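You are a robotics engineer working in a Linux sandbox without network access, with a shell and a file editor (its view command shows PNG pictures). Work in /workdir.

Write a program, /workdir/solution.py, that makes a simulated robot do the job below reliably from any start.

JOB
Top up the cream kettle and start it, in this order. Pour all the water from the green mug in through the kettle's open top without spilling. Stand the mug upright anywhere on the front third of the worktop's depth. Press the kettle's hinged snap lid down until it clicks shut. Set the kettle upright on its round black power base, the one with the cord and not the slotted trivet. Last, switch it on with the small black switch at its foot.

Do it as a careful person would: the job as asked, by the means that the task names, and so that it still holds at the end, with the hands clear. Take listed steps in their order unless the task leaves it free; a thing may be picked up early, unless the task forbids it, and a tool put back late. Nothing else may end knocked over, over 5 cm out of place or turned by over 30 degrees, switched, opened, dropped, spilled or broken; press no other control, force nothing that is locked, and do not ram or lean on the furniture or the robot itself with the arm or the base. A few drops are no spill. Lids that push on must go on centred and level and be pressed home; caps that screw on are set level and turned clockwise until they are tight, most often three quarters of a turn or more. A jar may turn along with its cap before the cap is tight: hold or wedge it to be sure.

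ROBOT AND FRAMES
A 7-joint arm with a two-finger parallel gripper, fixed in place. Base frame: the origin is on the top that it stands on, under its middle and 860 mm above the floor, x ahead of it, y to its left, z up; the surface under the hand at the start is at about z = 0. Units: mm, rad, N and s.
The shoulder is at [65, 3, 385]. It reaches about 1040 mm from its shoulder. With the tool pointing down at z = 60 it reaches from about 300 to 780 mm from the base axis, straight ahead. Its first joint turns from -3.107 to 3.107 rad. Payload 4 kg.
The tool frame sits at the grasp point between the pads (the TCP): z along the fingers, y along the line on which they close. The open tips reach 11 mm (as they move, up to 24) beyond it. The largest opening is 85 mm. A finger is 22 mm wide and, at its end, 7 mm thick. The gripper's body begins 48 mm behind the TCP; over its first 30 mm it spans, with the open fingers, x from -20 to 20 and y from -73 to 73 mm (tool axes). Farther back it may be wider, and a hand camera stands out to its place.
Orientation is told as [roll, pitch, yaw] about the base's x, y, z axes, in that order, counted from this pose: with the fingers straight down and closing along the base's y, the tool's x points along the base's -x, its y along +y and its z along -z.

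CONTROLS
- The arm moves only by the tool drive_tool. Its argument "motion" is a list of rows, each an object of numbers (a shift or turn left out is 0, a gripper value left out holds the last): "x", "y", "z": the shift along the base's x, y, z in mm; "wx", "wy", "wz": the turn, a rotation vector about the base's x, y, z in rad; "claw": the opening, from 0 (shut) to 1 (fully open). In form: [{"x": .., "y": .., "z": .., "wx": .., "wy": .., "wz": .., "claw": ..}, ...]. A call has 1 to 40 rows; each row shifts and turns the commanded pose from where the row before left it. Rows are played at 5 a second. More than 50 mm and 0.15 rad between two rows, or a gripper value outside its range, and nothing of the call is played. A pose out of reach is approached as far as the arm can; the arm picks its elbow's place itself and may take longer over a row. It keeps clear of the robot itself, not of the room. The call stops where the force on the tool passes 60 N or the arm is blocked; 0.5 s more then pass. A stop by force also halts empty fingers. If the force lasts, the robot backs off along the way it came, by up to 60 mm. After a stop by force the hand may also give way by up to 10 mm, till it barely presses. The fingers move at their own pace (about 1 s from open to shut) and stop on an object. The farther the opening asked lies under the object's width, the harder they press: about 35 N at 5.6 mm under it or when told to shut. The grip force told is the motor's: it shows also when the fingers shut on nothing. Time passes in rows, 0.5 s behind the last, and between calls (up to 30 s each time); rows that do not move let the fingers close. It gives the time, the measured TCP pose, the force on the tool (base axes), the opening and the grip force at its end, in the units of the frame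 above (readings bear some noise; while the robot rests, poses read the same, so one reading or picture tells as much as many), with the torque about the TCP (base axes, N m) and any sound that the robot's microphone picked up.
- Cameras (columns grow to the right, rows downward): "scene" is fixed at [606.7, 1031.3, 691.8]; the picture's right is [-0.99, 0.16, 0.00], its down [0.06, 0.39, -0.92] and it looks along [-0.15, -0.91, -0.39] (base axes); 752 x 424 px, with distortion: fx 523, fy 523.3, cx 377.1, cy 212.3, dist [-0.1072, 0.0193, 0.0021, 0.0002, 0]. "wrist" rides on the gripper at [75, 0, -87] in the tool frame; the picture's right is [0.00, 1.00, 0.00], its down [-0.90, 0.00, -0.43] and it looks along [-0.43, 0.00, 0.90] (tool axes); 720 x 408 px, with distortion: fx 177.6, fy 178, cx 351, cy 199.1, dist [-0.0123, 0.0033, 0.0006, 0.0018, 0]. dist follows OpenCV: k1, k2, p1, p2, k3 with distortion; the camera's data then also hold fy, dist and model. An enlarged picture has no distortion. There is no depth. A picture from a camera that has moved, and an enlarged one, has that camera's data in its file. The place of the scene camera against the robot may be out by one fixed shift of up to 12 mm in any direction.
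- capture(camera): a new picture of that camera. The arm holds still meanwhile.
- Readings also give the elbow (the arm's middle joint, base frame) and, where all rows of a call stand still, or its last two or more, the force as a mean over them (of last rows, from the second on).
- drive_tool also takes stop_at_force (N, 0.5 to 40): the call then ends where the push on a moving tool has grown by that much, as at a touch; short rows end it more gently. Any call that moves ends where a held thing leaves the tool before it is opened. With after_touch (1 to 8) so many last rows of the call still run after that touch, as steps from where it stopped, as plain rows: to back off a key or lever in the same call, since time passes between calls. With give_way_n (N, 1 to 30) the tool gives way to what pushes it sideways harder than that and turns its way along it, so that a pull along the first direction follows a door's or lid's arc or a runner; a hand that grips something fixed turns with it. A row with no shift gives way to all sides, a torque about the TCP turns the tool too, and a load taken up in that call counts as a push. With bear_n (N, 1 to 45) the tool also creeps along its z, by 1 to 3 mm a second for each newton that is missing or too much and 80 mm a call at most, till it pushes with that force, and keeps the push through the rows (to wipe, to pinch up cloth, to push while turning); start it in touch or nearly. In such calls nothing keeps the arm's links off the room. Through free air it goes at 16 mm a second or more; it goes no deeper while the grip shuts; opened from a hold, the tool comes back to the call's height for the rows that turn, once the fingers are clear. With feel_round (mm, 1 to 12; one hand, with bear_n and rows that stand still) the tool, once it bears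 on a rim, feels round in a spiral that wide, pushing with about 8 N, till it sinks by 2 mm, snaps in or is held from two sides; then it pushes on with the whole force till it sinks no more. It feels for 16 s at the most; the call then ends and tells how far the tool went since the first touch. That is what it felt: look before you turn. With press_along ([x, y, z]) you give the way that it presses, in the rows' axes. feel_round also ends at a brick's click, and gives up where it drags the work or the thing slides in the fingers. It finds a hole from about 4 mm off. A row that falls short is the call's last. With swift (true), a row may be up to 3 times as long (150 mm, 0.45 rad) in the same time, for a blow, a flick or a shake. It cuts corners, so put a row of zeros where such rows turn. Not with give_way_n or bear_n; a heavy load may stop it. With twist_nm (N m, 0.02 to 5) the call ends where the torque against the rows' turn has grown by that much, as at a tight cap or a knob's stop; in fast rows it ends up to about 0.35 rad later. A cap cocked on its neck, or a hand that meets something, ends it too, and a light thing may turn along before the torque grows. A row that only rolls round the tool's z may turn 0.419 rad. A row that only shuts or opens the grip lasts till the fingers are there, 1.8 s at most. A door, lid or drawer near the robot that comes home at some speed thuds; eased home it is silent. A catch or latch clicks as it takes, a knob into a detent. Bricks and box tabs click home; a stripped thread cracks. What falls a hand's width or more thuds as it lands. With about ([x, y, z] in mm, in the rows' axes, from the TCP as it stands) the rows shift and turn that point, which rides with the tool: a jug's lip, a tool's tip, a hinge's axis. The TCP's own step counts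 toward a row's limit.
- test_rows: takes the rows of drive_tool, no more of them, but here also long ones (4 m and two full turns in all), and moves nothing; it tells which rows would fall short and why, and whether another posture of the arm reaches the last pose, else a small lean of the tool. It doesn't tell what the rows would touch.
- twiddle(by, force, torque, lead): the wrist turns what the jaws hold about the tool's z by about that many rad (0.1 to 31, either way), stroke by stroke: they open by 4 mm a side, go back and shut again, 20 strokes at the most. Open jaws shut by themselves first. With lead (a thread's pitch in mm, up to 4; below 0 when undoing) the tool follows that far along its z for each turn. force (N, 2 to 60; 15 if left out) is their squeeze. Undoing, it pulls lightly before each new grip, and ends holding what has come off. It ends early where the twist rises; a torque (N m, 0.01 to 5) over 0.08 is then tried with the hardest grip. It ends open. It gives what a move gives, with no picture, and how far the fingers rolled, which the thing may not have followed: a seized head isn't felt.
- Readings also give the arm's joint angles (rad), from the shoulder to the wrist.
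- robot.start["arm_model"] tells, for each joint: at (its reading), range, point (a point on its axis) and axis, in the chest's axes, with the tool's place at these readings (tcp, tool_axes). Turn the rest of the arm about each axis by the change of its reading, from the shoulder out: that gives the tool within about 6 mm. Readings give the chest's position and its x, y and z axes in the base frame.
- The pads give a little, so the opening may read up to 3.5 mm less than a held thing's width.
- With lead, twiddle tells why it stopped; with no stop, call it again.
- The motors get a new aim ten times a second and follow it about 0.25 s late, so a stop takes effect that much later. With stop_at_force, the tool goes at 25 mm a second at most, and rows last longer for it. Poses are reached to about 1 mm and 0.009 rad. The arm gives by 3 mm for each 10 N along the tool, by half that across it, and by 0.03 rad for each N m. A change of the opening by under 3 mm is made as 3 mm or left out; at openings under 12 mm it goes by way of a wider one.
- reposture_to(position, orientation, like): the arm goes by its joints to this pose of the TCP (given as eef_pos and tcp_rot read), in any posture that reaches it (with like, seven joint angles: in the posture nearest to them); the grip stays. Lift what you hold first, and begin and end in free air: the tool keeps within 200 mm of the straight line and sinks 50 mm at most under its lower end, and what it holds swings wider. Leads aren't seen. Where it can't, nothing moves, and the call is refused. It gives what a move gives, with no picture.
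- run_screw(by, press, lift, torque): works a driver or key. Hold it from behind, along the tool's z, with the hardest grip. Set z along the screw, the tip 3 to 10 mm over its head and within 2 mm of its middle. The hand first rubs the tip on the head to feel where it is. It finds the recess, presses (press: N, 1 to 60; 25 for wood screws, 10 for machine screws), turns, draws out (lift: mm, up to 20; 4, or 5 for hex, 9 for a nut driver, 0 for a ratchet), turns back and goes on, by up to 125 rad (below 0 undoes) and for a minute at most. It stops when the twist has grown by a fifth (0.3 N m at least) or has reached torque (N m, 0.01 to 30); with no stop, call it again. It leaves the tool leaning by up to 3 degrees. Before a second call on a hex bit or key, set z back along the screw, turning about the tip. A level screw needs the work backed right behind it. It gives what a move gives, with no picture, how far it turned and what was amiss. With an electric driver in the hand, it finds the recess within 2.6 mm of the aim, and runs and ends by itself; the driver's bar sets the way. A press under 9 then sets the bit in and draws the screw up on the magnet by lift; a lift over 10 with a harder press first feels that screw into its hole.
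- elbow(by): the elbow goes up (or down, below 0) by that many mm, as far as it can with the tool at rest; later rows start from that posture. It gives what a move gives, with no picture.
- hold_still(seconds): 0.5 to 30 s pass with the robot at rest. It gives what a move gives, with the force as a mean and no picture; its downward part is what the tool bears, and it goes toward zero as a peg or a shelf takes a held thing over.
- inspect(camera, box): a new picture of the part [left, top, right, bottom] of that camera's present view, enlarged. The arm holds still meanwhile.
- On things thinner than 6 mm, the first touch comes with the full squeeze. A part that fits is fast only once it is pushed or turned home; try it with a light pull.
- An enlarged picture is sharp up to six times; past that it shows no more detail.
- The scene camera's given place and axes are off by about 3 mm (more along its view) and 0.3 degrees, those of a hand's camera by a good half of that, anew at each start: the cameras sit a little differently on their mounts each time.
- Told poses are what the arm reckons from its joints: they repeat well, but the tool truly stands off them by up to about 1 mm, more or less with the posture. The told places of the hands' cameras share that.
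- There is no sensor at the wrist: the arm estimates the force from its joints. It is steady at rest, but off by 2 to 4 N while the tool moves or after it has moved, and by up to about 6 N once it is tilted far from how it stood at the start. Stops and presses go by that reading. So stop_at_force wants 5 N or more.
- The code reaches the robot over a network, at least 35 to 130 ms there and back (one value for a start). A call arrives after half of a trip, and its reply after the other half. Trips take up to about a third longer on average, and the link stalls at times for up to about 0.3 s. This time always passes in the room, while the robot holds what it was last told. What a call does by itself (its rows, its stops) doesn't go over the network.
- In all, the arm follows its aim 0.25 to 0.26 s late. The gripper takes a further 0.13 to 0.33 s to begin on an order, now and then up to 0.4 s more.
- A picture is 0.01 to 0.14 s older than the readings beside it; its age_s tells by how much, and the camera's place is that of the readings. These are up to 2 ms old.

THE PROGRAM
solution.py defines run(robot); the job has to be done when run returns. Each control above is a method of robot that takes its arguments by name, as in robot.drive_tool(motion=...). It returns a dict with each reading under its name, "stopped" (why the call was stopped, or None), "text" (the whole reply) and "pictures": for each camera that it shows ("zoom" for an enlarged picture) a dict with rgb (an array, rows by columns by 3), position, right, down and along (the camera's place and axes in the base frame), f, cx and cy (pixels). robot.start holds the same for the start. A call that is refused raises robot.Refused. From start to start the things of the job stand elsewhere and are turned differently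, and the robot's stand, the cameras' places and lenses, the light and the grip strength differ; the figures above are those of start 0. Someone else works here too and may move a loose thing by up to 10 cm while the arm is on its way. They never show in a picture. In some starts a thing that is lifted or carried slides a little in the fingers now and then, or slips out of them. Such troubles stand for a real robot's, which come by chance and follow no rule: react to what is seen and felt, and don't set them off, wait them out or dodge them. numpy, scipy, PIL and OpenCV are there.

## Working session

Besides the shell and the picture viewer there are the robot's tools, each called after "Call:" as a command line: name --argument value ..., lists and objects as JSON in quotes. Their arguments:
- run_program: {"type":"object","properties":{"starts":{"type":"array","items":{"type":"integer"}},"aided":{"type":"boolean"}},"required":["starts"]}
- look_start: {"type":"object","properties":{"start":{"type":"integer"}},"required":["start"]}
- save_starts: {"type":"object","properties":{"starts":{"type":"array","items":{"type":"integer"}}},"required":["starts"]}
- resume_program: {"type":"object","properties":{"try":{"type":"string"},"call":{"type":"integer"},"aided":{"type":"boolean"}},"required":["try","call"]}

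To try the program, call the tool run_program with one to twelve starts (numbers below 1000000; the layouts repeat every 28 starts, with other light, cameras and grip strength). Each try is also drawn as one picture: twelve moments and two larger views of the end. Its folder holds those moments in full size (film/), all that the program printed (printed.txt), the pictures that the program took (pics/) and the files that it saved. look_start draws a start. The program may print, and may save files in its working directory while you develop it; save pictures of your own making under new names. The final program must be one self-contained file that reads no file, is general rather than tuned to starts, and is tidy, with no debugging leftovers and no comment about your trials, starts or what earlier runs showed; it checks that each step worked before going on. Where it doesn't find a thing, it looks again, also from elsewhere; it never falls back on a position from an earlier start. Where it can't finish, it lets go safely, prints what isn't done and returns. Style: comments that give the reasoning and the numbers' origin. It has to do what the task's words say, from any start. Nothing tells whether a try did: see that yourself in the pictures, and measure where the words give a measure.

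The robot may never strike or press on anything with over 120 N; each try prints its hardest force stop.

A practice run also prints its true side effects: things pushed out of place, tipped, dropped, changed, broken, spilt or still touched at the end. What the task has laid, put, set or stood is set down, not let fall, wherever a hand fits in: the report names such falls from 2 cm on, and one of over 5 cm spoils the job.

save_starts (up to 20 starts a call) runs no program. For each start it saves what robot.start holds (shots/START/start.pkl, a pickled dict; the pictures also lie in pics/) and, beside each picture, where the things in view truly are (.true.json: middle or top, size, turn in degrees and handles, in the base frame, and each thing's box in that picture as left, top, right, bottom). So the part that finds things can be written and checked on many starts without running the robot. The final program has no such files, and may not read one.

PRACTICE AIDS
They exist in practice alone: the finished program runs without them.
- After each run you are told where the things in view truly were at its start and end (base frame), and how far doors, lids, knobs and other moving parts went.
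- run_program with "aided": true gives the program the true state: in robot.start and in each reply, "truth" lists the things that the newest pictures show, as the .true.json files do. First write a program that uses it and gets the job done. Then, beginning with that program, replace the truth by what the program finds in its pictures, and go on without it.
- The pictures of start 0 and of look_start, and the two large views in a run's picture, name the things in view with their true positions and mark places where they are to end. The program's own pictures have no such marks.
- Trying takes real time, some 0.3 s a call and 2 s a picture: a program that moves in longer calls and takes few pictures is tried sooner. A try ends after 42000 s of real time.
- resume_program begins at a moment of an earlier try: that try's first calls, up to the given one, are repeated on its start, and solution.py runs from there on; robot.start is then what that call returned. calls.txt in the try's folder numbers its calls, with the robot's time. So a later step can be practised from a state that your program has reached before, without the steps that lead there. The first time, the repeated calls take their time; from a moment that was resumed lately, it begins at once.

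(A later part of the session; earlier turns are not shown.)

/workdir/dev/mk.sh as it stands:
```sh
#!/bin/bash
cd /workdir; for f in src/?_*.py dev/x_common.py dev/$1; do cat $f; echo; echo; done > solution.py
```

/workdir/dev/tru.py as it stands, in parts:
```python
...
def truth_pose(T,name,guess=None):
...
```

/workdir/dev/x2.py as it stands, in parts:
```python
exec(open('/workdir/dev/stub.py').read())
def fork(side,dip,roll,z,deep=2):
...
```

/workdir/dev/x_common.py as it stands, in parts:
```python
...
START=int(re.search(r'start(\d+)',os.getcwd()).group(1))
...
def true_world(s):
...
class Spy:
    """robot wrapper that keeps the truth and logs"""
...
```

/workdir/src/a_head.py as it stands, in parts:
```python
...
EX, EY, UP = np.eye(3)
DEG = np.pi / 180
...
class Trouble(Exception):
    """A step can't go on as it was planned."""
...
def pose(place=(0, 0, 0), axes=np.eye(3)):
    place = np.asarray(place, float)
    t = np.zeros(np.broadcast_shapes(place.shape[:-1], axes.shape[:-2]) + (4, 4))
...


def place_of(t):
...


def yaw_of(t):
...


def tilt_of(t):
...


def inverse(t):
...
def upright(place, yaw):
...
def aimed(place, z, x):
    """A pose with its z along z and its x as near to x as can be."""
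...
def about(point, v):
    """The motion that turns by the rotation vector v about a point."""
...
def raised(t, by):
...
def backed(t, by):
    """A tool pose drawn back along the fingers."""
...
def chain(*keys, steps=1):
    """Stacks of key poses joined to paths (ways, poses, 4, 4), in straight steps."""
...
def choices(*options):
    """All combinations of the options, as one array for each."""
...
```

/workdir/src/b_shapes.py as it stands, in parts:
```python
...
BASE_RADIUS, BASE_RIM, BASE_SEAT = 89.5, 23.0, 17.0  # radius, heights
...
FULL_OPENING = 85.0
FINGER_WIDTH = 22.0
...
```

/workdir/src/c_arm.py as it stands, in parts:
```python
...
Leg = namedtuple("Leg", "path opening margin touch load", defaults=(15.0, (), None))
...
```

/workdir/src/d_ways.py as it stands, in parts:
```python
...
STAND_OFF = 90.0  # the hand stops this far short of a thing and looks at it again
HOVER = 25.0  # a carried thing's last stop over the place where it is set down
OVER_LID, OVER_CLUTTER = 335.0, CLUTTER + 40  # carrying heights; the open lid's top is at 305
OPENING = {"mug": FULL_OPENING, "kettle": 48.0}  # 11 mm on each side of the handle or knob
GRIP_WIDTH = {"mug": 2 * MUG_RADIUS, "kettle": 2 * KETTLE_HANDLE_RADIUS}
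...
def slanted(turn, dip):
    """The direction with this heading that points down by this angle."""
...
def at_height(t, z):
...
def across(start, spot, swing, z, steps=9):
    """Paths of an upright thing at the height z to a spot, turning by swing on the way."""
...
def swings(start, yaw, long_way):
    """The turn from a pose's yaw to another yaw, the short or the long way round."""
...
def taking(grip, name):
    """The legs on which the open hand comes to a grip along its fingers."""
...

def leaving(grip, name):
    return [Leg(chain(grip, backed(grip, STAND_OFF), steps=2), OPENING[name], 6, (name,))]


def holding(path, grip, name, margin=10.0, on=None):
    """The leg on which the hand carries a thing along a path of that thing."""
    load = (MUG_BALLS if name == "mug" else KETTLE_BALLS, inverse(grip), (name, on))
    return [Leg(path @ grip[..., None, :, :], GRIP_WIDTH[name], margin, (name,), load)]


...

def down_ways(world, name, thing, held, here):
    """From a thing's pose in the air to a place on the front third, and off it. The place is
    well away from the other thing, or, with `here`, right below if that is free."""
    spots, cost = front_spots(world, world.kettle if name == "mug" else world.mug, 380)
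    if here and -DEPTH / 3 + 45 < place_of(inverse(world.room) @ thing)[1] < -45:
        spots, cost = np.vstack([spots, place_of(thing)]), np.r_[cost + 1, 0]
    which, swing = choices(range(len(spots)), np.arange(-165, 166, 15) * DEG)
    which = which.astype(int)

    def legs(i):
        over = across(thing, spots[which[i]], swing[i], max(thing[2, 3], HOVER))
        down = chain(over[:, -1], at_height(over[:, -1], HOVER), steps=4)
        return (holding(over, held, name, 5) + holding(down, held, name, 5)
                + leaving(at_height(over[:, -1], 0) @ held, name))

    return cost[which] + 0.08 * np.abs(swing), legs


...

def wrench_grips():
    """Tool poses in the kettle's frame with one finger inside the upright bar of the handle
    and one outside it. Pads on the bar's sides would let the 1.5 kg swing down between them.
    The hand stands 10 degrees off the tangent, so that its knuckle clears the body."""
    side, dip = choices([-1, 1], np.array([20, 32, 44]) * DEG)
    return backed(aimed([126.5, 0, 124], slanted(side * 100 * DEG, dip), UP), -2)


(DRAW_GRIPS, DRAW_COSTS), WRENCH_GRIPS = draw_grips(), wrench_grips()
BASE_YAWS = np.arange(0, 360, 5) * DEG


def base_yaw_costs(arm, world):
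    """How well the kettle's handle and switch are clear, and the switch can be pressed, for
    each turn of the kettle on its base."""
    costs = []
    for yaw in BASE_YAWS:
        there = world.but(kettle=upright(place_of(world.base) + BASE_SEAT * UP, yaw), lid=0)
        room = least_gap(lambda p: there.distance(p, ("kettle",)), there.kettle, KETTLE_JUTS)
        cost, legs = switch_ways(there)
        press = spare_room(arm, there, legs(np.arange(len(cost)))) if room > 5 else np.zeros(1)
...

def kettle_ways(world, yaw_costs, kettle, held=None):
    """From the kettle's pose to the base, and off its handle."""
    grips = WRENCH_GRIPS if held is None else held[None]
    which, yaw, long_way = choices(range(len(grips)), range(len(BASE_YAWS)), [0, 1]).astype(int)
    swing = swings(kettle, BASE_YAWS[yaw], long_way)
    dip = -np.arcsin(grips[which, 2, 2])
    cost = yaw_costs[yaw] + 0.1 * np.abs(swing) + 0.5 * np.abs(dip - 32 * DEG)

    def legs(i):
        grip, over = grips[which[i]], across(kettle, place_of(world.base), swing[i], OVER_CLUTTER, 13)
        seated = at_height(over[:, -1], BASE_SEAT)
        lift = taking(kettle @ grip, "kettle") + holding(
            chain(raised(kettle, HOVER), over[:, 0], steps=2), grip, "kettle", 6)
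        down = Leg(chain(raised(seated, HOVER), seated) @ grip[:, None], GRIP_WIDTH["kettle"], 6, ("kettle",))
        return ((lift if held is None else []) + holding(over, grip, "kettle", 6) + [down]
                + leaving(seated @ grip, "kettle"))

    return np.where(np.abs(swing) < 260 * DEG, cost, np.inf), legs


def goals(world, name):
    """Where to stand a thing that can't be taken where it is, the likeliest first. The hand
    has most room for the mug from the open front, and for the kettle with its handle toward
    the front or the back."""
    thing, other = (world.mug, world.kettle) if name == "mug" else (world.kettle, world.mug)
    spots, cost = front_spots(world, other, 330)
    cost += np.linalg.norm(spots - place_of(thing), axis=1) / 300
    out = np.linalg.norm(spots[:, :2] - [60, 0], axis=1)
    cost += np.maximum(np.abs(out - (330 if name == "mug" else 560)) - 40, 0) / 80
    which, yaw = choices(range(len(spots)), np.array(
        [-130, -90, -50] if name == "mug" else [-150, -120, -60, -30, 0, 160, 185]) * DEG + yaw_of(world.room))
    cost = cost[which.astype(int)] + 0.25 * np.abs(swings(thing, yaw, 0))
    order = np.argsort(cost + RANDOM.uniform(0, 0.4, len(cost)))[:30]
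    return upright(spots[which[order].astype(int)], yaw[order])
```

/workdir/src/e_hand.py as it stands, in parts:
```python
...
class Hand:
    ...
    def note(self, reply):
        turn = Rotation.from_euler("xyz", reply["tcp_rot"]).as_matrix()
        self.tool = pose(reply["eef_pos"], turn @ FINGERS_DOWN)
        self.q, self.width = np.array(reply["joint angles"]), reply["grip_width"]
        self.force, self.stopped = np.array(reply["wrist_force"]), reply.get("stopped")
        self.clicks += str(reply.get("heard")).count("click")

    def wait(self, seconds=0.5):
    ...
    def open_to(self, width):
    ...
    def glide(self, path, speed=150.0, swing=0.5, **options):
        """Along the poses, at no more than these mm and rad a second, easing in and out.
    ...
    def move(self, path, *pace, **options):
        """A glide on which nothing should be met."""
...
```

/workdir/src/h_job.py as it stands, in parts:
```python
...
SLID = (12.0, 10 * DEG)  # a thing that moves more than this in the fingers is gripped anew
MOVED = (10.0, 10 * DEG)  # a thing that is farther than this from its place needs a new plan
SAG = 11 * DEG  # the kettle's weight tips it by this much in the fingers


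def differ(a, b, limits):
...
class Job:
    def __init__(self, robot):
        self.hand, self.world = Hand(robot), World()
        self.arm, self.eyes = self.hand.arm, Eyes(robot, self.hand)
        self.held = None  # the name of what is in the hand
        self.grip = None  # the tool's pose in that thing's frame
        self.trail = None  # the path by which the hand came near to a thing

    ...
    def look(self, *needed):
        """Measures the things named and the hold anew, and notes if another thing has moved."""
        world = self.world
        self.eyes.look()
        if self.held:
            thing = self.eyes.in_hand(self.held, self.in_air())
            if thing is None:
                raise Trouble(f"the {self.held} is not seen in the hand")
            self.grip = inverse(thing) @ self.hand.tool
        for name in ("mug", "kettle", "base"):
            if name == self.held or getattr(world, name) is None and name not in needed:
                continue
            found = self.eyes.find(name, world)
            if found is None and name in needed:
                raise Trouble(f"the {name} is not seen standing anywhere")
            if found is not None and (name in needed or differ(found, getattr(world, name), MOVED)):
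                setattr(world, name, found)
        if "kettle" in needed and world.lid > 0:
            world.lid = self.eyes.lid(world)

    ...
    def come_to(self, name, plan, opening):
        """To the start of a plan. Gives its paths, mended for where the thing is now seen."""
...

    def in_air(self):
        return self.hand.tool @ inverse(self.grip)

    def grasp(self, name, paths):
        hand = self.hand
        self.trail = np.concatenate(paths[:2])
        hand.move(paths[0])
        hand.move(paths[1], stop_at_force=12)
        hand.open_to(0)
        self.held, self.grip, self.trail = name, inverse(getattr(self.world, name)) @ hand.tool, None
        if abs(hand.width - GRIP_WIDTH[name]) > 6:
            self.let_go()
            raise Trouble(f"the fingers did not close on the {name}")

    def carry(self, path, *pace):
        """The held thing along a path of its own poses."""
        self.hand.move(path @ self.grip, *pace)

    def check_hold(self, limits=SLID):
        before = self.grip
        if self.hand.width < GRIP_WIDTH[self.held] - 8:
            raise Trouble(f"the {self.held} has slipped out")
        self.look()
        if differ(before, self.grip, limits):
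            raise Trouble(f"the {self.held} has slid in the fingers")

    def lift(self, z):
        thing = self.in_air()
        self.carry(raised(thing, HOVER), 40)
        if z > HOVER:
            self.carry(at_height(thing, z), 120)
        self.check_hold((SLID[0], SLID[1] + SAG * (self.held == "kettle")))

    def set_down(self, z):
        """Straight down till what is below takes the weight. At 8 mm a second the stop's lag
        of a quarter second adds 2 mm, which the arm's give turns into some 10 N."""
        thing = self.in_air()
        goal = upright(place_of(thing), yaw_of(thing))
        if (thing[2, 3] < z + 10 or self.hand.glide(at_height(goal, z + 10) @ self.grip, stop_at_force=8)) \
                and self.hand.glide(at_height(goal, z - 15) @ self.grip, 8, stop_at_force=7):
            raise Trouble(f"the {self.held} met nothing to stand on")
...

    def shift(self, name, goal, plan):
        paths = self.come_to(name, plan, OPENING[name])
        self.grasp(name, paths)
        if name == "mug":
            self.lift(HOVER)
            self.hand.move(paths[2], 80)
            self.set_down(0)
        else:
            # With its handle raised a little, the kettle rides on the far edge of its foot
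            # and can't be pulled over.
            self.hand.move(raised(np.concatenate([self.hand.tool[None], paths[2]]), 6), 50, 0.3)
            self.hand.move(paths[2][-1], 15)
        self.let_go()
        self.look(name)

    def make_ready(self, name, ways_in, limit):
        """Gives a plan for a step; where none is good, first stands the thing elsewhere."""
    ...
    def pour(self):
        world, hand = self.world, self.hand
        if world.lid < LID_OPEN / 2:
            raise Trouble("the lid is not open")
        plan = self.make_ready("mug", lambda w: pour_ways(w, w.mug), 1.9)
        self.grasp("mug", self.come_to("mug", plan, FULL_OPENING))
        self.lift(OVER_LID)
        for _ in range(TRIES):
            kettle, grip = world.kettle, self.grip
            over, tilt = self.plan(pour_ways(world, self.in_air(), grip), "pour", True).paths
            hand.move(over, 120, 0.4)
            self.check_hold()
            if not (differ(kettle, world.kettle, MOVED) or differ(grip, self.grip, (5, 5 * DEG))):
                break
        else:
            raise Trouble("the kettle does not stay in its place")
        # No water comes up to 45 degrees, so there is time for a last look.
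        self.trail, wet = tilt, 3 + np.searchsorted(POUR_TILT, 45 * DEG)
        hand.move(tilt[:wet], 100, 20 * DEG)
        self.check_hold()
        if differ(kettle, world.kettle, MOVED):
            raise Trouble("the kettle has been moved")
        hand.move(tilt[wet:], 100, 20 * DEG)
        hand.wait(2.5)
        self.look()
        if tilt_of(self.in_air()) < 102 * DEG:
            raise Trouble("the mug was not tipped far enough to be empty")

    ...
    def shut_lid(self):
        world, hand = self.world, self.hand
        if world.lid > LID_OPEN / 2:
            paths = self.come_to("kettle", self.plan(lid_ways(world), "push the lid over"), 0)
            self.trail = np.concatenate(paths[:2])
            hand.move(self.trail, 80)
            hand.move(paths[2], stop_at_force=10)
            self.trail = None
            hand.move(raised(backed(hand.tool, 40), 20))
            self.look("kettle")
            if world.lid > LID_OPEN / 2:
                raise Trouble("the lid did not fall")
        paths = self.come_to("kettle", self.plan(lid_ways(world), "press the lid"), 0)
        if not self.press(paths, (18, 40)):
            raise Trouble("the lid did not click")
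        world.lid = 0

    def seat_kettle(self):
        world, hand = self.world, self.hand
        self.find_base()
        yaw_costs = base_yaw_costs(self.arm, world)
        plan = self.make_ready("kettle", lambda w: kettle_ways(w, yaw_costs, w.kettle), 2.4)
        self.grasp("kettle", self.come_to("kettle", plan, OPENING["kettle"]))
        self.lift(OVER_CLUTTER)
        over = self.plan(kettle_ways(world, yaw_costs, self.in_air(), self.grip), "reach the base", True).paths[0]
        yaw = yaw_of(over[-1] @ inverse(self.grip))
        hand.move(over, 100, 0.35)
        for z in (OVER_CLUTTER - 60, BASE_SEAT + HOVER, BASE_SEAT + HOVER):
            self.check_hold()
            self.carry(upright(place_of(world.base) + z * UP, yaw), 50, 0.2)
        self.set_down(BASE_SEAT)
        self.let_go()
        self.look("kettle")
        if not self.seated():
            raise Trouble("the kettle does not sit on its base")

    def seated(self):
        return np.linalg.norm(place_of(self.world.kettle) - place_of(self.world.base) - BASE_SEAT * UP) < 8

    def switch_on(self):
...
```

Call:
run_program --starts '[319,235,3]' --aided true

```text
start 319: the program crashed; ended at 195 s after 97 calls; force stops 0; side effects: kettle tipped; spilled 378 ml or g; kettle was dropped, not set down; something was spilt; picture: runs/017_start319/film.png
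truly, at the start (base frame, mm): mug middle [373.0, -10.0, 48.0], turned -76.0 degrees; kettle middle [581.0, 7.0, 98.0], turned -111.0 degrees; kettle lid middle [573.0, -13.0, 256.0], turned to 81.9 degrees (shut 0.0, open 82.0); kettle base top [717.0, -496.0, 17.0], turned 180.0 degrees; kettle switch middle [482.0, 20.0, 22.0], turned to -0.0 degrees (shut 0.0, open 14.0)
truly, at the end (base frame, mm): mug middle [373.0, -10.0, 48.0], turned -76.0 degrees; kettle middle [767.0, -30.0, 100.0], turned 5.0 degrees; kettle lid middle [767.0, -131.0, 73.0], turned to 0.0 degrees (shut 0.0, open 82.0); kettle base top [717.0, -496.0, 17.0], turned 180.0 degrees; kettle switch middle [847.0, 61.0, 71.0], turned to -0.0 degrees (shut 0.0, open 14.0); aubergine middle [499.0, -235.0, 63.0], turned 172.0 degrees; top wide drawer middle [612.0, -96.0, -128.0], slid to 0.0 (shut 0.0, open 380.0)
truly, parts that move: kettle lid turns from 0 (shut) to 82 (open) degrees: 81.9 at the start, -0 to 81.9 on the way, 0 at the end; kettle switch turns from 0 (shut) to 14 (open) degrees: -0 at the start, -0 to -0 on the way, -0 at the end; top wide drawer slides from 0 (shut) to 380 (open) mm: 0 at the start, 0 to 0 on the way, 0 at the end; kitchen scale tare button slides from 0 (shut) to 2 (open) mm: -0 at the start, -0 to -0 on the way, -0 at the end
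dip 20 roll 0 tw 25.5: w24 [-3 -1  0][0 0 0] w35 [-4 -1  6][ 2 21  0] w36 [-3 -1  5][ 3 22  0] F [  0.2   2.9 -12.6]
dip 20 roll 30 tw 44.5: w43 [-2 -2  1][ 0  0 -1] w44 [-5  1 25][ 3 -1 -6] w44 [-5  1 25][ 4 -1 -7] F [ -1.5   0.8 -14.3]
Traceback (most recent call last):
  File "solution.py", line 1336, in run
    p=J.make_ready('kettle',W,1.0); OPENING['kettle']=op
  File "solution.py", line 1122, in make_ready
    self.shift(name, goal, shift)
    ~~~~~~~~~~^^^^^^^^^^^^^^^^^^^
  File "solution.py", line 1095, in shift
    paths = self.come_to(name, plan, OPENING[name])
  File "solution.py", line 1023, in come_to
    self.go(plan, opening)
    ~~~~~~~^^^^^^^^^^^^^^^
  File "solution.py", line 1016, in go
    self.hand.travel(self.world, plan.posture, plan.paths[0][0])
    ~~~~~~~~~~~~~~~~^^^^^^^^^^^^^^^^^^^^^^^^^^^^^^^^^^^^^^^^^^^^
  File "solution.py", line 937, in travel
    raise Trouble(f"the arm was stopped on its way: {self.stopped}")
<run_path>.Trouble: the arm was stopped on its way: the arm was blocked; the commanded pose is now the measured one

start 235: the program crashed; ended at 190 s after 98 calls; force stops 0; side effects: kettle is still touched; picture: runs/017_start235/film.png
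truly, at the start (base frame, mm): mug middle [373.0, -10.0, 48.0], turned -76.0 degrees; kettle middle [581.0, 7.0, 98.0], turned -111.0 degrees; kettle lid middle [573.0, -13.0, 256.0], turned to 81.9 degrees (shut 0.0, open 82.0); kettle base top [717.0, -496.0, 17.0], turned 180.0 degrees; kettle switch middle [482.0, 20.0, 22.0], turned to -0.0 degrees (shut 0.0, open 14.0)
truly, at the end (base frame, mm): mug middle [373.0, -10.0, 48.0], turned -76.0 degrees; kettle middle [619.0, -10.0, 98.0], turned -164.0 degrees; kettle lid middle [647.0, -3.0, 199.0], turned to -0.0 degrees (shut 0.0, open 82.0); kettle base top [717.0, -496.0, 17.0], turned 180.0 degrees; kettle switch middle [570.0, 76.0, 22.0], turned to 0.0 degrees (shut 0.0, open 14.0); aubergine middle [499.0, -235.0, 63.0], turned 172.0 degrees; top wide drawer middle [612.0, -96.0, -128.0], slid to 0.0 (shut 0.0, open 380.0); wooden board middle [470.0, -290.0, 11.0], turned -177.0 degrees; garlic bulb middle [340.0, -240.0, 48.0], turned 180.0 degrees; aubergine middle [519.0, -350.0, 62.0], turned -168.0 degrees; onion middle [345.0, -350.0, 61.0], turned 180.0 degrees
truly, parts that move: kettle lid turns from 0 (shut) to 82 (open) degrees: 81.9 at the start, -0 to 81.9 on the way, -0 at the end; kettle switch turns from 0 (shut) to 14 (open) degrees: -0 at the start, -0 to -0 on the way, 0 at the end; top wide drawer slides from 0 (shut) to 380 (open) mm: 0 at the start, 0 to 0 on the way, 0 at the end
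dip 20 roll 0 tw 25.5: w23 [-4 -1  0][ 0 -2  0] w26 [-5  0  2][ 1  4 -1] w26 [-5  0  2][ 1  5 -1] F [ -2.5  -1.5 -18.2]
dip 20 roll 30 tw 44.5: w42 [-4 -2  1][ 0 -1  0] w43 [-4 -3  1][ 3  0 -4] w43 [-4 -2  1][ 3  1 -5] F [  0.   -1.8 -19.1]
Traceback (most recent call last):
  File "solution.py", line 1340, in run
    rep(); h.move(p.paths[2][0],40); h.move(p.paths[2][1:3],120); rep(); h.move(p.paths[2][3:],120,.4); h.move(p.paths[2][2],120,.4); h.wait(5); rep()
           ~~~~~~^^^^^^^^^^^^^^^^^^
  File "solution.py", line 923, in move
    raise Trouble(f"a move was stopped: {self.stopped}")
<run_path>.Trouble: a move was stopped: stopped in row 5: the held thing left the tool; the commanded pose is now the measured one

start 3: the program crashed; ended at 161 s after 73 calls; force stops 0; side effects: kettle is still touched; picture: runs/017_start3/film.png
truly, at the start (base frame, mm): mug middle [308.0, -72.0, 48.0], turned -132.0 degrees; kettle middle [699.0, -8.0, 98.0], turned -176.0 degrees; kettle lid middle [677.0, -10.0, 256.0], turned to 81.9 degrees (shut 0.0, open 82.0); kettle base top [667.0, -496.0, 17.0], turned 180.0 degrees; kettle switch middle [668.0, 86.0, 22.0], turned to -0.0 degrees (shut 0.0, open 14.0)
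truly, at the end (base frame, mm): mug middle [308.0, -72.0, 48.0], turned -132.0 degrees; kettle middle [699.0, -4.0, 98.0], turned -173.0 degrees; kettle lid middle [727.0, -1.0, 199.0], turned to -0.0 degrees (shut 0.0, open 82.0); kettle base top [667.0, -496.0, 17.0], turned 180.0 degrees; kettle switch middle [663.0, 89.0, 22.0], turned to 0.0 degrees (shut 0.0, open 14.0); top wide drawer middle [562.0, -96.0, -128.0], slid to 0.0 (shut 0.0, open 380.0); aubergine middle [449.0, -235.0, 63.0], turned 172.0 degrees; wooden board middle [420.0, -290.0, 11.0], turned -177.0 degrees; aubergine middle [469.0, -350.0, 62.0], turned -168.0 degrees; garlic bulb middle [290.0, -240.0, 48.0], turned 180.0 degrees
truly, parts that move: kettle lid turns from 0 (shut) to 82 (open) degrees: 81.9 at the start, -0 to 81.9 on the way, -0 at the end; kettle switch turns from 0 (shut) to 14 (open) degrees: -0 at the start, -0 to -0 on the way, 0 at the end; top wide drawer slides from 0 (shut) to 380 (open) mm: 0 at the start, 0 to 0 on the way, 0 at the end
dip 20 roll 0 tw 25.5: w24 [-4  0  0][ 0 -1  0] w29 [-4  0  3][ 1 10 -1] w29 [-4  0  3][ 2 11 -2] F [  2.8  -1.3 -17.5]
dip 20 roll 30 tw 44.5: w42 [-4 -2  1][ 1 -1 -1] w43 [-3 -2  2][ 3  0 -5] w43 [-4 -2  1][ 4  1 -6] F [  0.6  -1.2 -18.2]
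Traceback (most recent call last):
  File "solution.py", line 1340, in run
    rep(); h.move(p.paths[2][0],40); h.move(p.paths[2][1:3],120); rep(); h.move(p.paths[2][3:],120,.4); h.move(p.paths[2][2],120,.4); h.wait(5); rep()
           ~~~~~~^^^^^^^^^^^^^^^^^^
  File "solution.py", line 923, in move
    raise Trouble(f"a move was stopped: {self.stopped}")
<run_path>.Trouble: a move was stopped: stopped in row 3: the held thing left the tool; the commanded pose is now the measured one
```

```bash
cd /workdir; grep -v "repos" runs/017_start319/spy.txt | sed -n '12,200p' | sed 's/stopped in row//; s/: the force on the tool changed.*  \[/F [/; s/drive//' | cut -c1-150; tail -5 runs/017_start235/spy.txt | cut -c1-200; tail -5 runs/017_start3/spy.txt | cut -c1-200
```

```text
  25 shift  41.6 [556 -55 184] F [-2 -1  1] w 23.7 22   [(kettle, [[580, 8, 98], -111, 0])]
  26 shift  45.0 [572 -72 188] F [ 0  0 -7] w 23.7 22   [(kettle, [[628, -38, 100], -149, 1])]
  27 shift  46.3 [573 -73 185] F [-2  0 -5] w 23.7 22   [(kettle, [[631, -39, 98], -150, 0])]
  28 shift  48.4 [573 -72 184] F [0 0 0] w 48.4 0   
  29 let_go  51.4 [566 -76 277] F [0 0 1] w 48.4 0   
  38 run  65.9 [506 -15 154] F [-1  3 -1] w 43.2 0   
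  39 run  69.2 [550 -89 123] F [-1  2  0] w 43.2 0   
  40 <module>  70.6 [550 -88 123] F [2 4 1] w 23.7 22   [(kettle, [[628, -40, 98], -150, 0])]
  41 run  72.4 [548 -89 148] F [  0   1 -11] w 27.3 22   [(kettle, [[623, -43, 110], -150, 7])]
  42 run  75.4 [550 -88 274] F [  2   2 -15] w 35.1 22   [(kettle, [[612, -47, 213], -150, 21])]
  43 run  79.5 [535 -54 273] F [  0   2 -15] w 35.6 22   [(kettle, [[606, -34, 210], -167, 22])]
  44 run  81.3 [550 -89 272] F [ -1   2 -14] w 35.9 22   [(kettle, [[611, -48, 210], -150, 22])]
  45 <module> hold_ 86.9 [549 -88 273] F [  0   3 -13] w 35.9 22   [(kettle, [[611, -48, 211], -150, 22])]
  48 carry  90.2 [552 -86 154] F [ -1   2 -15] w 38.7 22   [(kettle, [[625, -36, 114], -147, 5])]
  49 carry  92.5 [553 -86 156] F [  0   1 -14] w 40.0 22   [(kettle, [[628, -36, 122], -148, 2])]
  50 run  93.8 [555 -85 140] F [  0   1 -15] w 40.0 22   [(kettle, [[629, -33, 105], -147, 2])]
  51 run  96.3 [555 -84 132] F [  0   1 -12] w 40.0 22  9F [(kettle, [[631, -35, 99], -149, 0])]
  52 run  98.2 [554 -84 132] F [ 0  2 -1] w 43.2 0   [(kettle, [[631, -36, 98], -149, 0])]
  53 let_go  101.2 [502 -13 152] F [0 2 0] w 43.7 0   
  61 come_to  118.1 [568 -75 273] F [-1 -1  1] w 48.4 0   
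  64 grasp  119.5 [568 -75 273] F [-1 -1  1] w 48.4 0   
  65 grasp  123.8 [574 -71 184] F [ 0 -1  1] w 48.4 0   
  66 shift  125.2 [574 -71 185] F [ 0 -1  2] w 23.7 22   [(kettle, [[631, -36, 98], -148, 0])]
  67 shift  128.0 [561 -31 188] F [ 1  0 -6] w 23.7 22   [(kettle, [[627, -25, 100], -174, 1])]
  68 shift  129.4 [560 -31 184] F [ 0  0 -4] w 23.7 22   [(kettle, [[627, -26, 98], -175, 0])]
  69 shift  130.8 [560 -32 186] F [0 0 1] w 48.4 0   
  70 let_go  133.8 [551 -33 277] F [-1  0  2] w 48.4 0   
  79 run  148.2 [509  46 140] F [ 0  4 -1] w 65.5 0   
  80 run  151.6 [533 -37 113] F [0 2 0] w 65.3 0   
  81 <module>  157.2 [534 -36 114] F [4 3 1] w 43.2 5   [(kettle, [[626, -26, 98], -174, 0])]
  82 run  159.8 [530 -38 138] F [-2  2  0] w 43.9 18   [(kettle, [[618, -26, 98], -174, 0])]
  83 run  162.4 [533 -36 263] F [  0   2 -16] w 43.9 18   [(kettle, [[621, -13, 226], -169, 4])]
  84 run  165.8 [534   1 264] F [ -1   3 -14] w 43.9 18   [(kettle, [[625, -5, 227], 173, 4])]
  85 run  168.6 [534 -37 265] F [ -2   1 -14] w 43.9 18   [(kettle, [[621, -12, 228], -167, 4])]
  86 <module> hold_ 174.2 [534 -37 265] F [ -2   1 -14] w 43.9 18   
  89 carry  177.3 [538 -37 163] F [  0   4 -14] w 43.9 17   [(kettle, [[626, -21, 122], -172, 2])]
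  90 carry  178.9 [538 -37 163] F [  1   2 -15] w 43.9 19   [(kettle, [[627, -23, 123], -173, 1])]
  91 run  180.3 [539 -36 148] F [ -1   2 -14] w 43.9 18   [(kettle, [[628, -22, 108], -173, 1])]
  92 run  183.1 [539 -37 138] F [ 0  1 -9] w 43.9 18  11F [(kettle, [[628, -23, 99], -174, 1])]
  93 run  184.9 [538 -38 136] F [-1  2 -7] w 64.5 0   [(kettle, [[630, -23, 98], -173, 0])]
  94 let_go  187.8 [529  51 154] F [  0   2 -10] w 64.5 0   [(kettle, [[610, 40, 109], 161, 6])]
  93 let_go drive 178.4 [521  54 132] F [ 0 -3 -5] w 65.7 0   
  95 run drive 181.6 [504  46 132] F [ 0 -2 -5] w 79.5 0   
  96 run drive 184.9 [532 -36 107] F [-1 -2 -5] w 79.5 0   
  97 <module> drive 188.1 [533 -36 109] F [ 0 -2 -5] w 52.5 19   [(kettle, [[625, -24, 98], -172, 0])]
  98 run drive 189.9 [532 -36 127] F [-1 -2 -8] w 51.9 14 stopped in row 5: the held thing left the tool; the commande  [(kettle, [[619, -10, 98], -164, 0])]
  68 let_go drive 152.1 [597  75 134] F [ 3 -1 -4] w 65.9 0   
  70 run drive 155.4 [580  68 131] F [ 1 -1 -4] w 78.8 0   
  71 run drive 158.7 [607 -15 107] F [ 2  0 -2] w 78.8 0   
  72 <module> drive 160.0 [606 -15 107] F [ 2  0 -2] w 52.1 18   [(kettle, [[698, -5, 99], -173, 1])]
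  73 run drive 160.9 [608 -14 116] F [ 2  0 -3] w 55.2 11 stopped in row 3: the held thing left the tool; the commande  [(kettle, [[699, -4, 98], -173, 0])]
```

View /workdir/runs/017_start319/film.png

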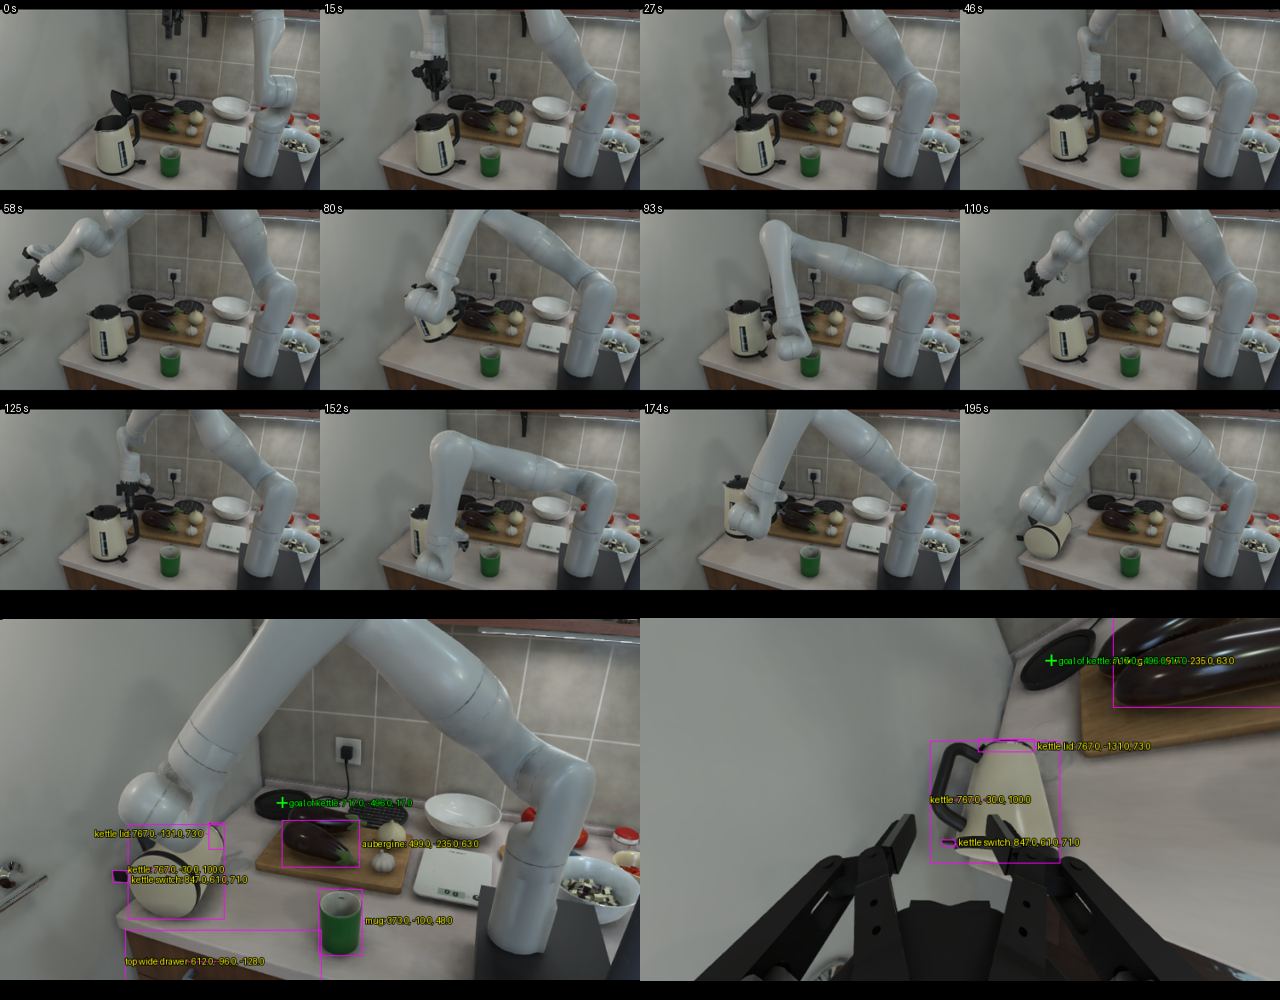

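```bash
cd /workdir; for s in 3 235; do grep -E "carry|hold_| run .*stopped" runs/017_start$s/spy.txt | head -5 | sed 's/stopped in row//; s/: the force on the tool changed.*  \[/F [/; s/drive//'| cut -c1-150; done; python3 - <<'E'
s=open('/workdir/src/d_ways.py').read()
s=s.replace('''OPENING = {"mug": FULL_OPENING, "kettle": 48.0}  # 11 mm on each side of the handle or knob''','''OPENING = {"mug": FULL_OPENING, "kettle": 46.0}  # 11 mm on each side of the kettle's handle''')
s=s.replace('''def leaving(grip, name):
    return [Leg(chain(grip, backed(grip, STAND_OFF), steps=2), OPENING[name], 6, (name,))]
''','''def leaving(grip, name):
    return [Leg(chain(grip, backed(grip, STAND_OFF), steps=2), OPENING[name], 6, (name,))]
''')
s=s.replace('''    return [Leg(path @ grip[..., None, :, :], GRIP_WIDTH[name], margin, (name,), load)]''','''    return [Leg(path @ grip[..., None, :, :], GRIP_WIDTH[name] + 8 * (name == "kettle"), margin, (name,), load)]''')
a=s.index("def wrench_grips"); b=s.index("(DRAW_GRIPS, DRAW_COSTS)")
s=s[:a]+'''def wrench_grips():
    """Tool poses in the kettle's frame with one finger inside the upright bar of the handle
    and one outside it. Pads on the bar's sides would let the 1.5 kg swing down between them;
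    for the same reason the line on which they close has to pass through the kettle's axis."""
    side, dip = choices([-1, 1], np.array([20, 32, 44]) * DEG)
    return backed(aimed([126, 0, 124], slanted(side * 90 * DEG, dip), UP), -2)


def tipped(grip, angle):
    """Such a grip once the kettle's weight has wedged the bar aslant between the pads."""
    return about(place_of(grip), angle * EY) @ grip


def tip_at(width, grip):
    """That angle, from how far the bar has prised the pads apart by their edges."""
    angles, across_pads = np.linspace(0, 50 * DEG, 26), FINGER_WIDTH / abs(grip[2, 0])
    return np.interp(width, GRIP_WIDTH["kettle"] / np.cos(angles) + across_pads * np.tan(angles), angles)


'''+s[b:]
a=s.index("def kettle_ways"); b=s.index("def goals")
s=s[:a]+'''def kettle_ways(world, yaw_costs, kettle, grips, holds, taken=False):
    """From the kettle's pose to the base, and off its handle. `grips` are the hand's poses
    on the standing kettle, `holds` those on the hanging one."""
    which, yaw, long_way = choices(range(len(grips)), range(len(BASE_YAWS)), [0, 1]).astype(int)
    swing = swings(kettle, BASE_YAWS[yaw], long_way)
    dip = -np.arcsin(grips[which, 2, 2])
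    cost = yaw_costs[yaw] + 0.1 * np.abs(swing) + 0.5 * np.abs(dip - 28 * DEG)

    def legs(i):
        grip, hold = grips[which[i]], holds[which[i]]
        over = across(kettle, place_of(world.base), swing[i], OVER_CLUTTER, 13)
        seated = at_height(over[:, -1], BASE_SEAT)
        lift = taking(kettle @ grip, "kettle") + holding(
            chain(raised(kettle, HOVER), over[:, 0], steps=2), hold, "kettle", 6)
        down = holding(chain(raised(seated, 2 * HOVER), seated), hold, "kettle", 6)[0]._replace(load=None)
        return (([] if taken else lift) + holding(over, hold, "kettle", 6) + [down]
                + leaving(seated @ grip, "kettle"))

    return np.where(np.abs(swing) < 260 * DEG, cost, np.inf), legs


'''+s[b:]
s=s.replace('''def down_ways(world, name, thing, held, here):''','''def down_ways(world, name, thing, held, here):''')
s=s.replace('''        over = across(thing, spots[which[i]], swing[i], max(thing[2, 3], HOVER))
        down = chain(over[:, -1], at_height(over[:, -1], HOVER), steps=4)''','''        over = across(thing, spots[which[i]], swing[i], max(thing[2, 3], HOVER))
        down = chain(over[:, -1], at_height(over[:, -1], HOVER), steps=4)''')
open('/workdir/src/d_ways.py','w').write(s)

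s=open('/workdir/src/e_hand.py').read()
s=s.replace('''        self.force, self.stopped =''','''        self.squeeze, self.stopped = reply["finger_force"], reply.get("stopped")
XX''')
import re
s=re.sub(r"XX.*\n","",s)
open('/workdir/src/e_hand.py','w').write(s)

s=open('/workdir/src/h_job.py').read()
s=s.replace('''SAG = 11 * DEG  # the kettle's weight tips it by this much in the fingers
''','''# The weaker the fingers' squeeze (N), the farther the kettle's 1.7 N m tip it between them.
SQUEEZES, TIPS = [18, 22, 34, 42], np.array([33, 27, 14, 7]) * DEG
''')
s=s.replace('''        self.grip = None  # the tool's pose in that thing's frame
''','''        self.grip = self.hold = None  # the tool's pose in that thing's frame: as taken, and now
        self.tip = None  # how far the kettle is tipped in the fingers, while it is lifted
''')
s=s.replace("self.grip = inverse(thing) @ self.hand.tool","self.hold = inverse(thing) @ self.hand.tool")
a=s.index("    def in_air"); b=s.index("    def shift(")
s=s[:a]+'''    def in_air(self):
        """The pose of what is held."""
        if self.tip is not None:
            tip = tip_at(self.hand.width, self.grip)
            self.hold, self.tip = tipped(self.hold, tip - self.tip), tip
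        return self.hand.tool @ inverse(self.hold)

    def grasp(self, name, paths):
        hand = self.hand
        self.trail = np.concatenate(paths[:2])
        hand.move(paths[0])
        hand.move(paths[1], stop_at_force=12)
        hand.open_to(0)
        if abs(hand.width - GRIP_WIDTH[name]) > 6:
            hand.open_to(OPENING[name])
            raise Trouble(f"the fingers did not close on the {name}")
        self.grip = self.hold = inverse(getattr(self.world, name)) @ hand.tool
        self.held, self.trail = name, None

    def carry(self, place, yaw, *pace):
        """The held thing to an upright pose."""
        self.in_air()
        self.hand.move(upright(place, yaw) @ self.hold, *pace)

    def check_hold(self):
        if self.hand.width < GRIP_WIDTH[self.held] - 8:
            raise Trouble(f"the {self.held} has slipped out")
        self.look()
        if self.held == "mug" and differ(self.grip, self.hold, SLID):
            raise Trouble("the mug has slid in the fingers")

    def set_down(self, z):
        """Straight down till what is below takes the weight. At 8 mm a second the stop's lag
        of a quarter second adds 2 mm, which the arm's give turns into some 10 N."""
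        thing = self.in_air()
        goal = upright(place_of(thing), yaw_of(thing))
        for height, speed in ((z + 10, 25), (z - 20, 8)):
            if height < thing[2, 3] and not self.hand.glide(
                    at_height(goal, height) @ self.hold, speed, stop_at_force=7):
                return
        raise Trouble(f"the {self.held} met nothing to stand on")

    def let_go(self, z):
        """The kettle's handle may have slid or tipped in the fingers, so they first go back
        to their place on it; else the inner one could hook its bend."""
        name, hand, thing = self.held, self.hand, self.in_air()
        thing = at_height(upright(place_of(thing), yaw_of(thing)), z)
        setattr(self.world, name, thing)
        hand.open_to(min(max(OPENING[name], hand.width + 14), FULL_OPENING))
        if self.tip is not None:
            hand.glide(thing @ self.grip, 25, 0.3)
            hand.open_to(OPENING[name])
        self.held = self.tip = None
        self.trail = chain(backed(hand.tool, STAND_OFF), hand.tool, steps=6)[0]
        hand.move(self.trail[0], stop_at_force=10)
        self.trail = None

    def put_down(self, here):
        name = self.held
        paths = self.plan(down_ways(self.world, name, self.in_air(), self.hold, here),
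                          f"put the {name} down", True).paths
        self.hand.move(np.concatenate(paths[:2]))
        self.set_down(0)
        self.let_go(0)

'''+s[b:]
s=s.replace('''            self.lift(HOVER)
            self.hand.move(paths[2], 80)''','''            self.hand.move(raised(self.hand.tool, HOVER), 40)
            self.check_hold()
            self.hand.move(paths[2], 80)''').replace('''        self.let_go()
        self.look(name)''','''        self.let_go(0)
        self.look(name)''')
s=s.replace('''        self.grasp("mug", self.come_to("mug", plan, FULL_OPENING))
        self.lift(OVER_LID)
''','''        paths = self.come_to("mug", plan, FULL_OPENING)
        self.grasp("mug", paths)
        hand.move(paths[2][0], 40)
        hand.move(paths[2][1:], 120)
        self.check_hold()
''').replace("kettle, grip = world.kettle, self.grip","kettle, hold = world.kettle, self.hold").replace("self.in_air(), grip)","self.in_air(), hold)").replace("differ(grip, self.grip, (5","differ(hold, self.hold, (5")
a=s.index("        plan = self.make_ready(\"kettle\""); b=s.index("    def seated")
s=s[:a]+'''        holds = tipped(WRENCH_GRIPS, np.interp(self.strength, SQUEEZES, TIPS))
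        plan = self.make_ready("kettle", lambda w: kettle_ways(w, yaw_costs, w.kettle, WRENCH_GRIPS, holds), 2.4)
        paths = self.come_to("kettle", plan, OPENING["kettle"])
        self.grasp("kettle", paths)
        self.tip = 0
        hand.move(paths[2][0], 20, 0.3)
        hand.move(paths[2][1:], 80)
        self.check_hold()
        over = self.plan(kettle_ways(world, yaw_costs, self.in_air(), self.grip[None], self.hold[None], True),
                         "reach the base", True).paths[0]
        yaw = yaw_of(over[-1] @ inverse(self.hold))
        hand.move(over, 100, 0.35)
        for z in (BASE_SEAT + 2 * HOVER, BASE_SEAT + HOVER):
            self.check_hold()
            self.carry(place_of(world.base) + z * UP + OFFSET, yaw, 50, 0.2)
        self.set_down(BASE_SEAT)
        self.let_go(BASE_SEAT)
        self.look("kettle")
        if not self.seated():
            raise Trouble("the kettle does not sit on its base")

'''+s[b:]
s=s.replace('''        world.lid = 0

''','''        world.lid, self.strength = 0, hand.squeeze

''')
open('/workdir/src/h_job.py','w').write(s)
E
sed -n 12,22p src/e_hand.py
```

```text
  37 <module> hold_ 76.3 [604 -16 273] F [  3  -1 -18] w 29.2 34   
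  40 carry  79.8 [608 -15 151] F [  2  -1 -17] w 30.4 34   [(kettle, [[698, -6, 119], -175, 2])]
  41 carry  81.2 [608 -15 152] F [  1  -1 -17] w 30.9 34   [(kettle, [[699, -7, 123], -176, 1])]
  43 run  85.4 [608 -14 127] F [  3   0 -12] w 30.9 34  12F [(kettle, [[699, -7, 98], -176, 0])]
  60 <module> hold_ 138.1 [605 -14 263] F [  1  -1 -18] w 43.3 22   
  45 <module> hold_ 84.8 [550 -87 273] F [ -2  -2 -18] w 26.4 43   [(kettle, [[624, -40, 236], -149, 6])]
  48 carry  88.1 [553 -84 152] F [  0  -2 -18] w 26.7 43   [(kettle, [[631, -37, 122], -149, 1])]
  49 carry  89.3 [554 -86 150] F [  1  -1 -18] w 26.7 43   [(kettle, [[632, -38, 123], -150, 0])]
  51 run  93.4 [555 -86 125] F [  0  -3 -13] w 26.7 43  12F [(kettle, [[633, -38, 98], -150, 1])]
  85 <module> hold_ 164.2 [532 -38 263] F [  0  -2 -19] w 43.2 23   [(kettle, [[621, -20, 247], -170, 3])]
        self.note(robot.start)

    def note(self, reply):
        turn = Rotation.from_euler("xyz", reply["tcp_rot"]).as_matrix()
        self.tool = pose(reply["eef_pos"], turn @ FINGERS_DOWN)
        self.q, self.width = np.array(reply["joint angles"]), reply["grip_width"]
        self.squeeze, self.stopped = reply["finger_force"], reply.get("stopped")
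        self.clicks += str(reply.get("heard")).count("click")

    def wait(self, seconds=0.5):
        self.note(self.robot.hold_still(seconds=seconds))
```

```bash
cd /workdir; export OMP_NUM_THREADS=1 OPENBLAS_NUM_THREADS=1; python3 - <<'E'
s=open('/workdir/src/h_job.py').read()
s=s.replace("world.lid, self.strength = 0, hand.squeeze","world.lid = 0").replace("self.held, self.trail = name, None","self.held, self.trail, self.strength = name, None, hand.squeeze").replace(" + OFFSET","")
s=s.replace("        self.trail = None  # the path","        self.strength = SQUEEZES[0]  # the fingers' squeeze, as felt on the last thing\n        self.trail = None  # the path")
open('/workdir/src/h_job.py','w').write(s)
E
cat > dev/x3.py <<'E'
exec(open('/workdir/dev/stub.py').read())
def run(robot):
    R=Spy(robot); J=Job(R); h=J.hand; w=J.world=true_world(START); J.strength={319:22,3:34,235:42}.get(START,34)
    w.mug=w.mug
    J.shut_lid(); lg=J.let_go
    def rep(tag):
        k=truth_pose(R.T,'kettle'); print(tag,'off',(place_of(k)-place_of(w.base)).round(1),'tilt %.1f'%(tilt_of(k)/DEG),'w',h.width,flush=True); return k
    def let_go(z):
        if z==BASE_SEAT:
            rep('first')
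            for off in ([4,0],[0,7],[-10,0],[0,-14],[0,0]):
                y=yaw_of(J.in_air()); J.carry(place_of(w.base)+(z+22)*UP+[*off,0],y,30,.2); J.hold=inverse(rep(' air'))@h.tool; J.carry(place_of(w.base)+(z+22)*UP+[*off,0],y,30,.2); rep(' air')
                J.set_down(z); rep(' down'); h.open_to(h.width+14); h.wait(1); k=rep(f'{off} free'); h.open_to(0); J.hold=inverse(truth_pose(R.T,'kettle'))@h.tool; J.tip=tip_at(h.width,J.grip)
        lg(z)
    J.let_go=let_go
    J.seat_kettle(); rep('end'); J.switch_on()
E
dev/mk.sh x3.py
```

```text
(no output)
```

Call:
run_program --starts '[319,3]' --aided true

```text
start 319: the program crashed; ended at 90 s after 51 calls; force stops 0; side effects: kettle tipped; spilled 400 ml or g; kettle was dropped, not set down; something was spilt; picture: runs/018_start319/film.png
truly, at the start (base frame, mm): mug middle [373.0, -10.0, 48.0], turned -76.0 degrees; kettle middle [581.0, 7.0, 98.0], turned -111.0 degrees; kettle lid middle [573.0, -13.0, 256.0], turned to 81.9 degrees (shut 0.0, open 82.0); kettle base top [717.0, -496.0, 17.0], turned 180.0 degrees; kettle switch middle [482.0, 20.0, 22.0], turned to -0.0 degrees (shut 0.0, open 14.0)
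truly, at the end (base frame, mm): mug middle [373.0, -10.0, 48.0], turned -76.0 degrees; kettle middle [766.0, -164.0, 90.0], turned 7.0 degrees; kettle lid middle [763.0, -265.0, 63.0], turned to 0.0 degrees (shut 0.0, open 82.0); kettle base top [717.0, -496.0, 17.0], turned 180.0 degrees; kettle switch middle [820.0, -67.0, 33.0], turned to -0.0 degrees (shut 0.0, open 14.0); aubergine middle [476.0, -253.0, 61.0], turned 170.0 degrees; aubergine middle [519.0, -350.0, 62.0], turned -169.0 degrees; wooden board middle [470.0, -291.0, 11.0], turned -177.0 degrees; garlic bulb middle [340.0, -240.0, 49.0], turned 180.0 degrees; top wide drawer middle [612.0, -96.0, -128.0], slid to 0.0 (shut 0.0, open 380.0); onion middle [344.0, -350.0, 61.0], turned 180.0 degrees
truly, parts that move: kettle lid turns from 0 (shut) to 82 (open) degrees: 81.9 at the start, -0 to 81.9 on the way, 0 at the end; kettle switch turns from 0 (shut) to 14 (open) degrees: -0 at the start, -0 to -0 on the way, -0 at the end; top wide drawer slides from 0 (shut) to 380 (open) mm: 0 at the start, 0 to 0 on the way, 0 at the end
Traceback (most recent call last):
  File "solution.py", line 1358, in run
    J.seat_kettle(); rep('end'); J.switch_on()
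    ~~~~~~~~~~~~~^^
  File "solution.py", line 1250, in seat_kettle
    hand.move(paths[2][1:], 80)
    ~~~~~~~~~^^^^^^^^^^^^^^^^^^
  File "solution.py", line 935, in move
    raise Trouble(f"a move was stopped: {self.stopped}")
<run_path>.Trouble: a move was stopped: stopped in row 10: the held thing left the tool; the commanded pose is now the measured one

start 3: the program ran to its end; ended at 188 s after 103 calls; force stops 0; side effects: none; picture: runs/018_start3/film.png
truly, at the start (base frame, mm): mug middle [308.0, -72.0, 48.0], turned -132.0 degrees; kettle middle [699.0, -8.0, 98.0], turned -176.0 degrees; kettle lid middle [677.0, -10.0, 256.0], turned to 81.9 degrees (shut 0.0, open 82.0); kettle base top [667.0, -496.0, 17.0], turned 180.0 degrees; kettle switch middle [668.0, 86.0, 22.0], turned to -0.0 degrees (shut 0.0, open 14.0)
truly, at the end (base frame, mm): mug middle [308.0, -72.0, 48.0], turned -132.0 degrees; kettle middle [637.0, -491.0, 114.0], turned 166.0 degrees; kettle lid middle [664.0, -499.0, 215.0], turned to -0.0 degrees (shut 0.0, open 82.0); kettle switch middle [638.0, -393.0, 29.0], turned to 14.0 degrees (shut 0.0, open 14.0); aubergine middle [469.0, -350.0, 62.0], turned -168.0 degrees; aubergine middle [449.0, -235.0, 63.0], turned 172.0 degrees; kettle base middle [667.0, -496.0, 12.0], turned 160.0 degrees; wooden board middle [420.0, -290.0, 11.0], turned -177.0 degrees; kettle base plug middle [500.0, -631.0, 160.0], turned 180.0 degrees; kettle base cord middle [525.0, -604.0, 38.0]; trivet middle [370.0, -525.0, 9.0], turned 180.0 degrees; onion middle [295.0, -350.0, 61.0], turned 180.0 degrees; garlic bulb middle [290.0, -240.0, 48.0], turned 180.0 degrees; top wide drawer middle [562.0, -96.0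, -128.0], slid to 0.0 (shut 0.0, open 380.0)
truly, parts that move: kettle lid turns from 0 (shut) to 82 (open) degrees: 81.9 at the start, -0 to 81.9 on the way, -0 at the end; kettle switch turns from 0 (shut) to 14 (open) degrees: -0 at the start, -0 to 14 on the way, 14 at the end; top wide drawer slides from 0 (shut) to 380 (open) mm: 0 at the start, 0 to 0 on the way, 0 at the end
first off [ 2.1  2.2 16.7] tilt 0.7 w 31.3
 air off [ 3.7  3.5 35.8] tilt 1.3 w 31.3
 air off [ 4.2  1.  39. ] tilt 0.1 w 31.3
 down off [ 5.8  0.2 17.4] tilt 1.1 w 31.3
[4, 0] free off [ 4.7  0.1 15.8] tilt 0.2 w 45.6
 air off [ 2.8  8.3 39.3] tilt 1.0 w 30.4
 air off [ 1.   6.1 41.2] tilt 0.2 w 30.4
 down off [ 1.9  5.1 16.7] tilt 0.6 w 30.4
[0, 7] free off [ 1.8  4.5 15.9] tilt 0.1 w 44.7
 air off [-10.1  -0.6  39.3] tilt 0.2 w 30.0
 air off [-8.9 -0.8 40.4] tilt 0.6 w 30.0
 down off [-6.3  0.3 17.4] tilt 1.0 w 30.0
[-10, 0] free off [-6.   0.5 16. ] tilt 0.2 w 44.3
 air off [ -2.1 -15.9  37.4] tilt 0.8 w 30.0
 air off [  4.9 -13.5  43. ] tilt 1.8 w 30.0
 down off [  7.4 -11.   19.7] tilt 3.0 w 30.0
[0, -14] free off [ 3.3 -3.4 16.1] tilt 0.1 w 44.3
 air off [ 1.3 -4.  41.5] tilt 1.5 w 30.4
 air off [-2.1 -1.7 37.8] tilt 0.7 w 30.4
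 down off [ 0.8 -2.8 16. ] tilt 0.1 w 30.4
[0, 0] free off [ 1.1 -3.6 15.9] tilt 0.1 w 44.7
end off [ 0.5 -2.3 15.9] tilt 0.2 w 46.0
```

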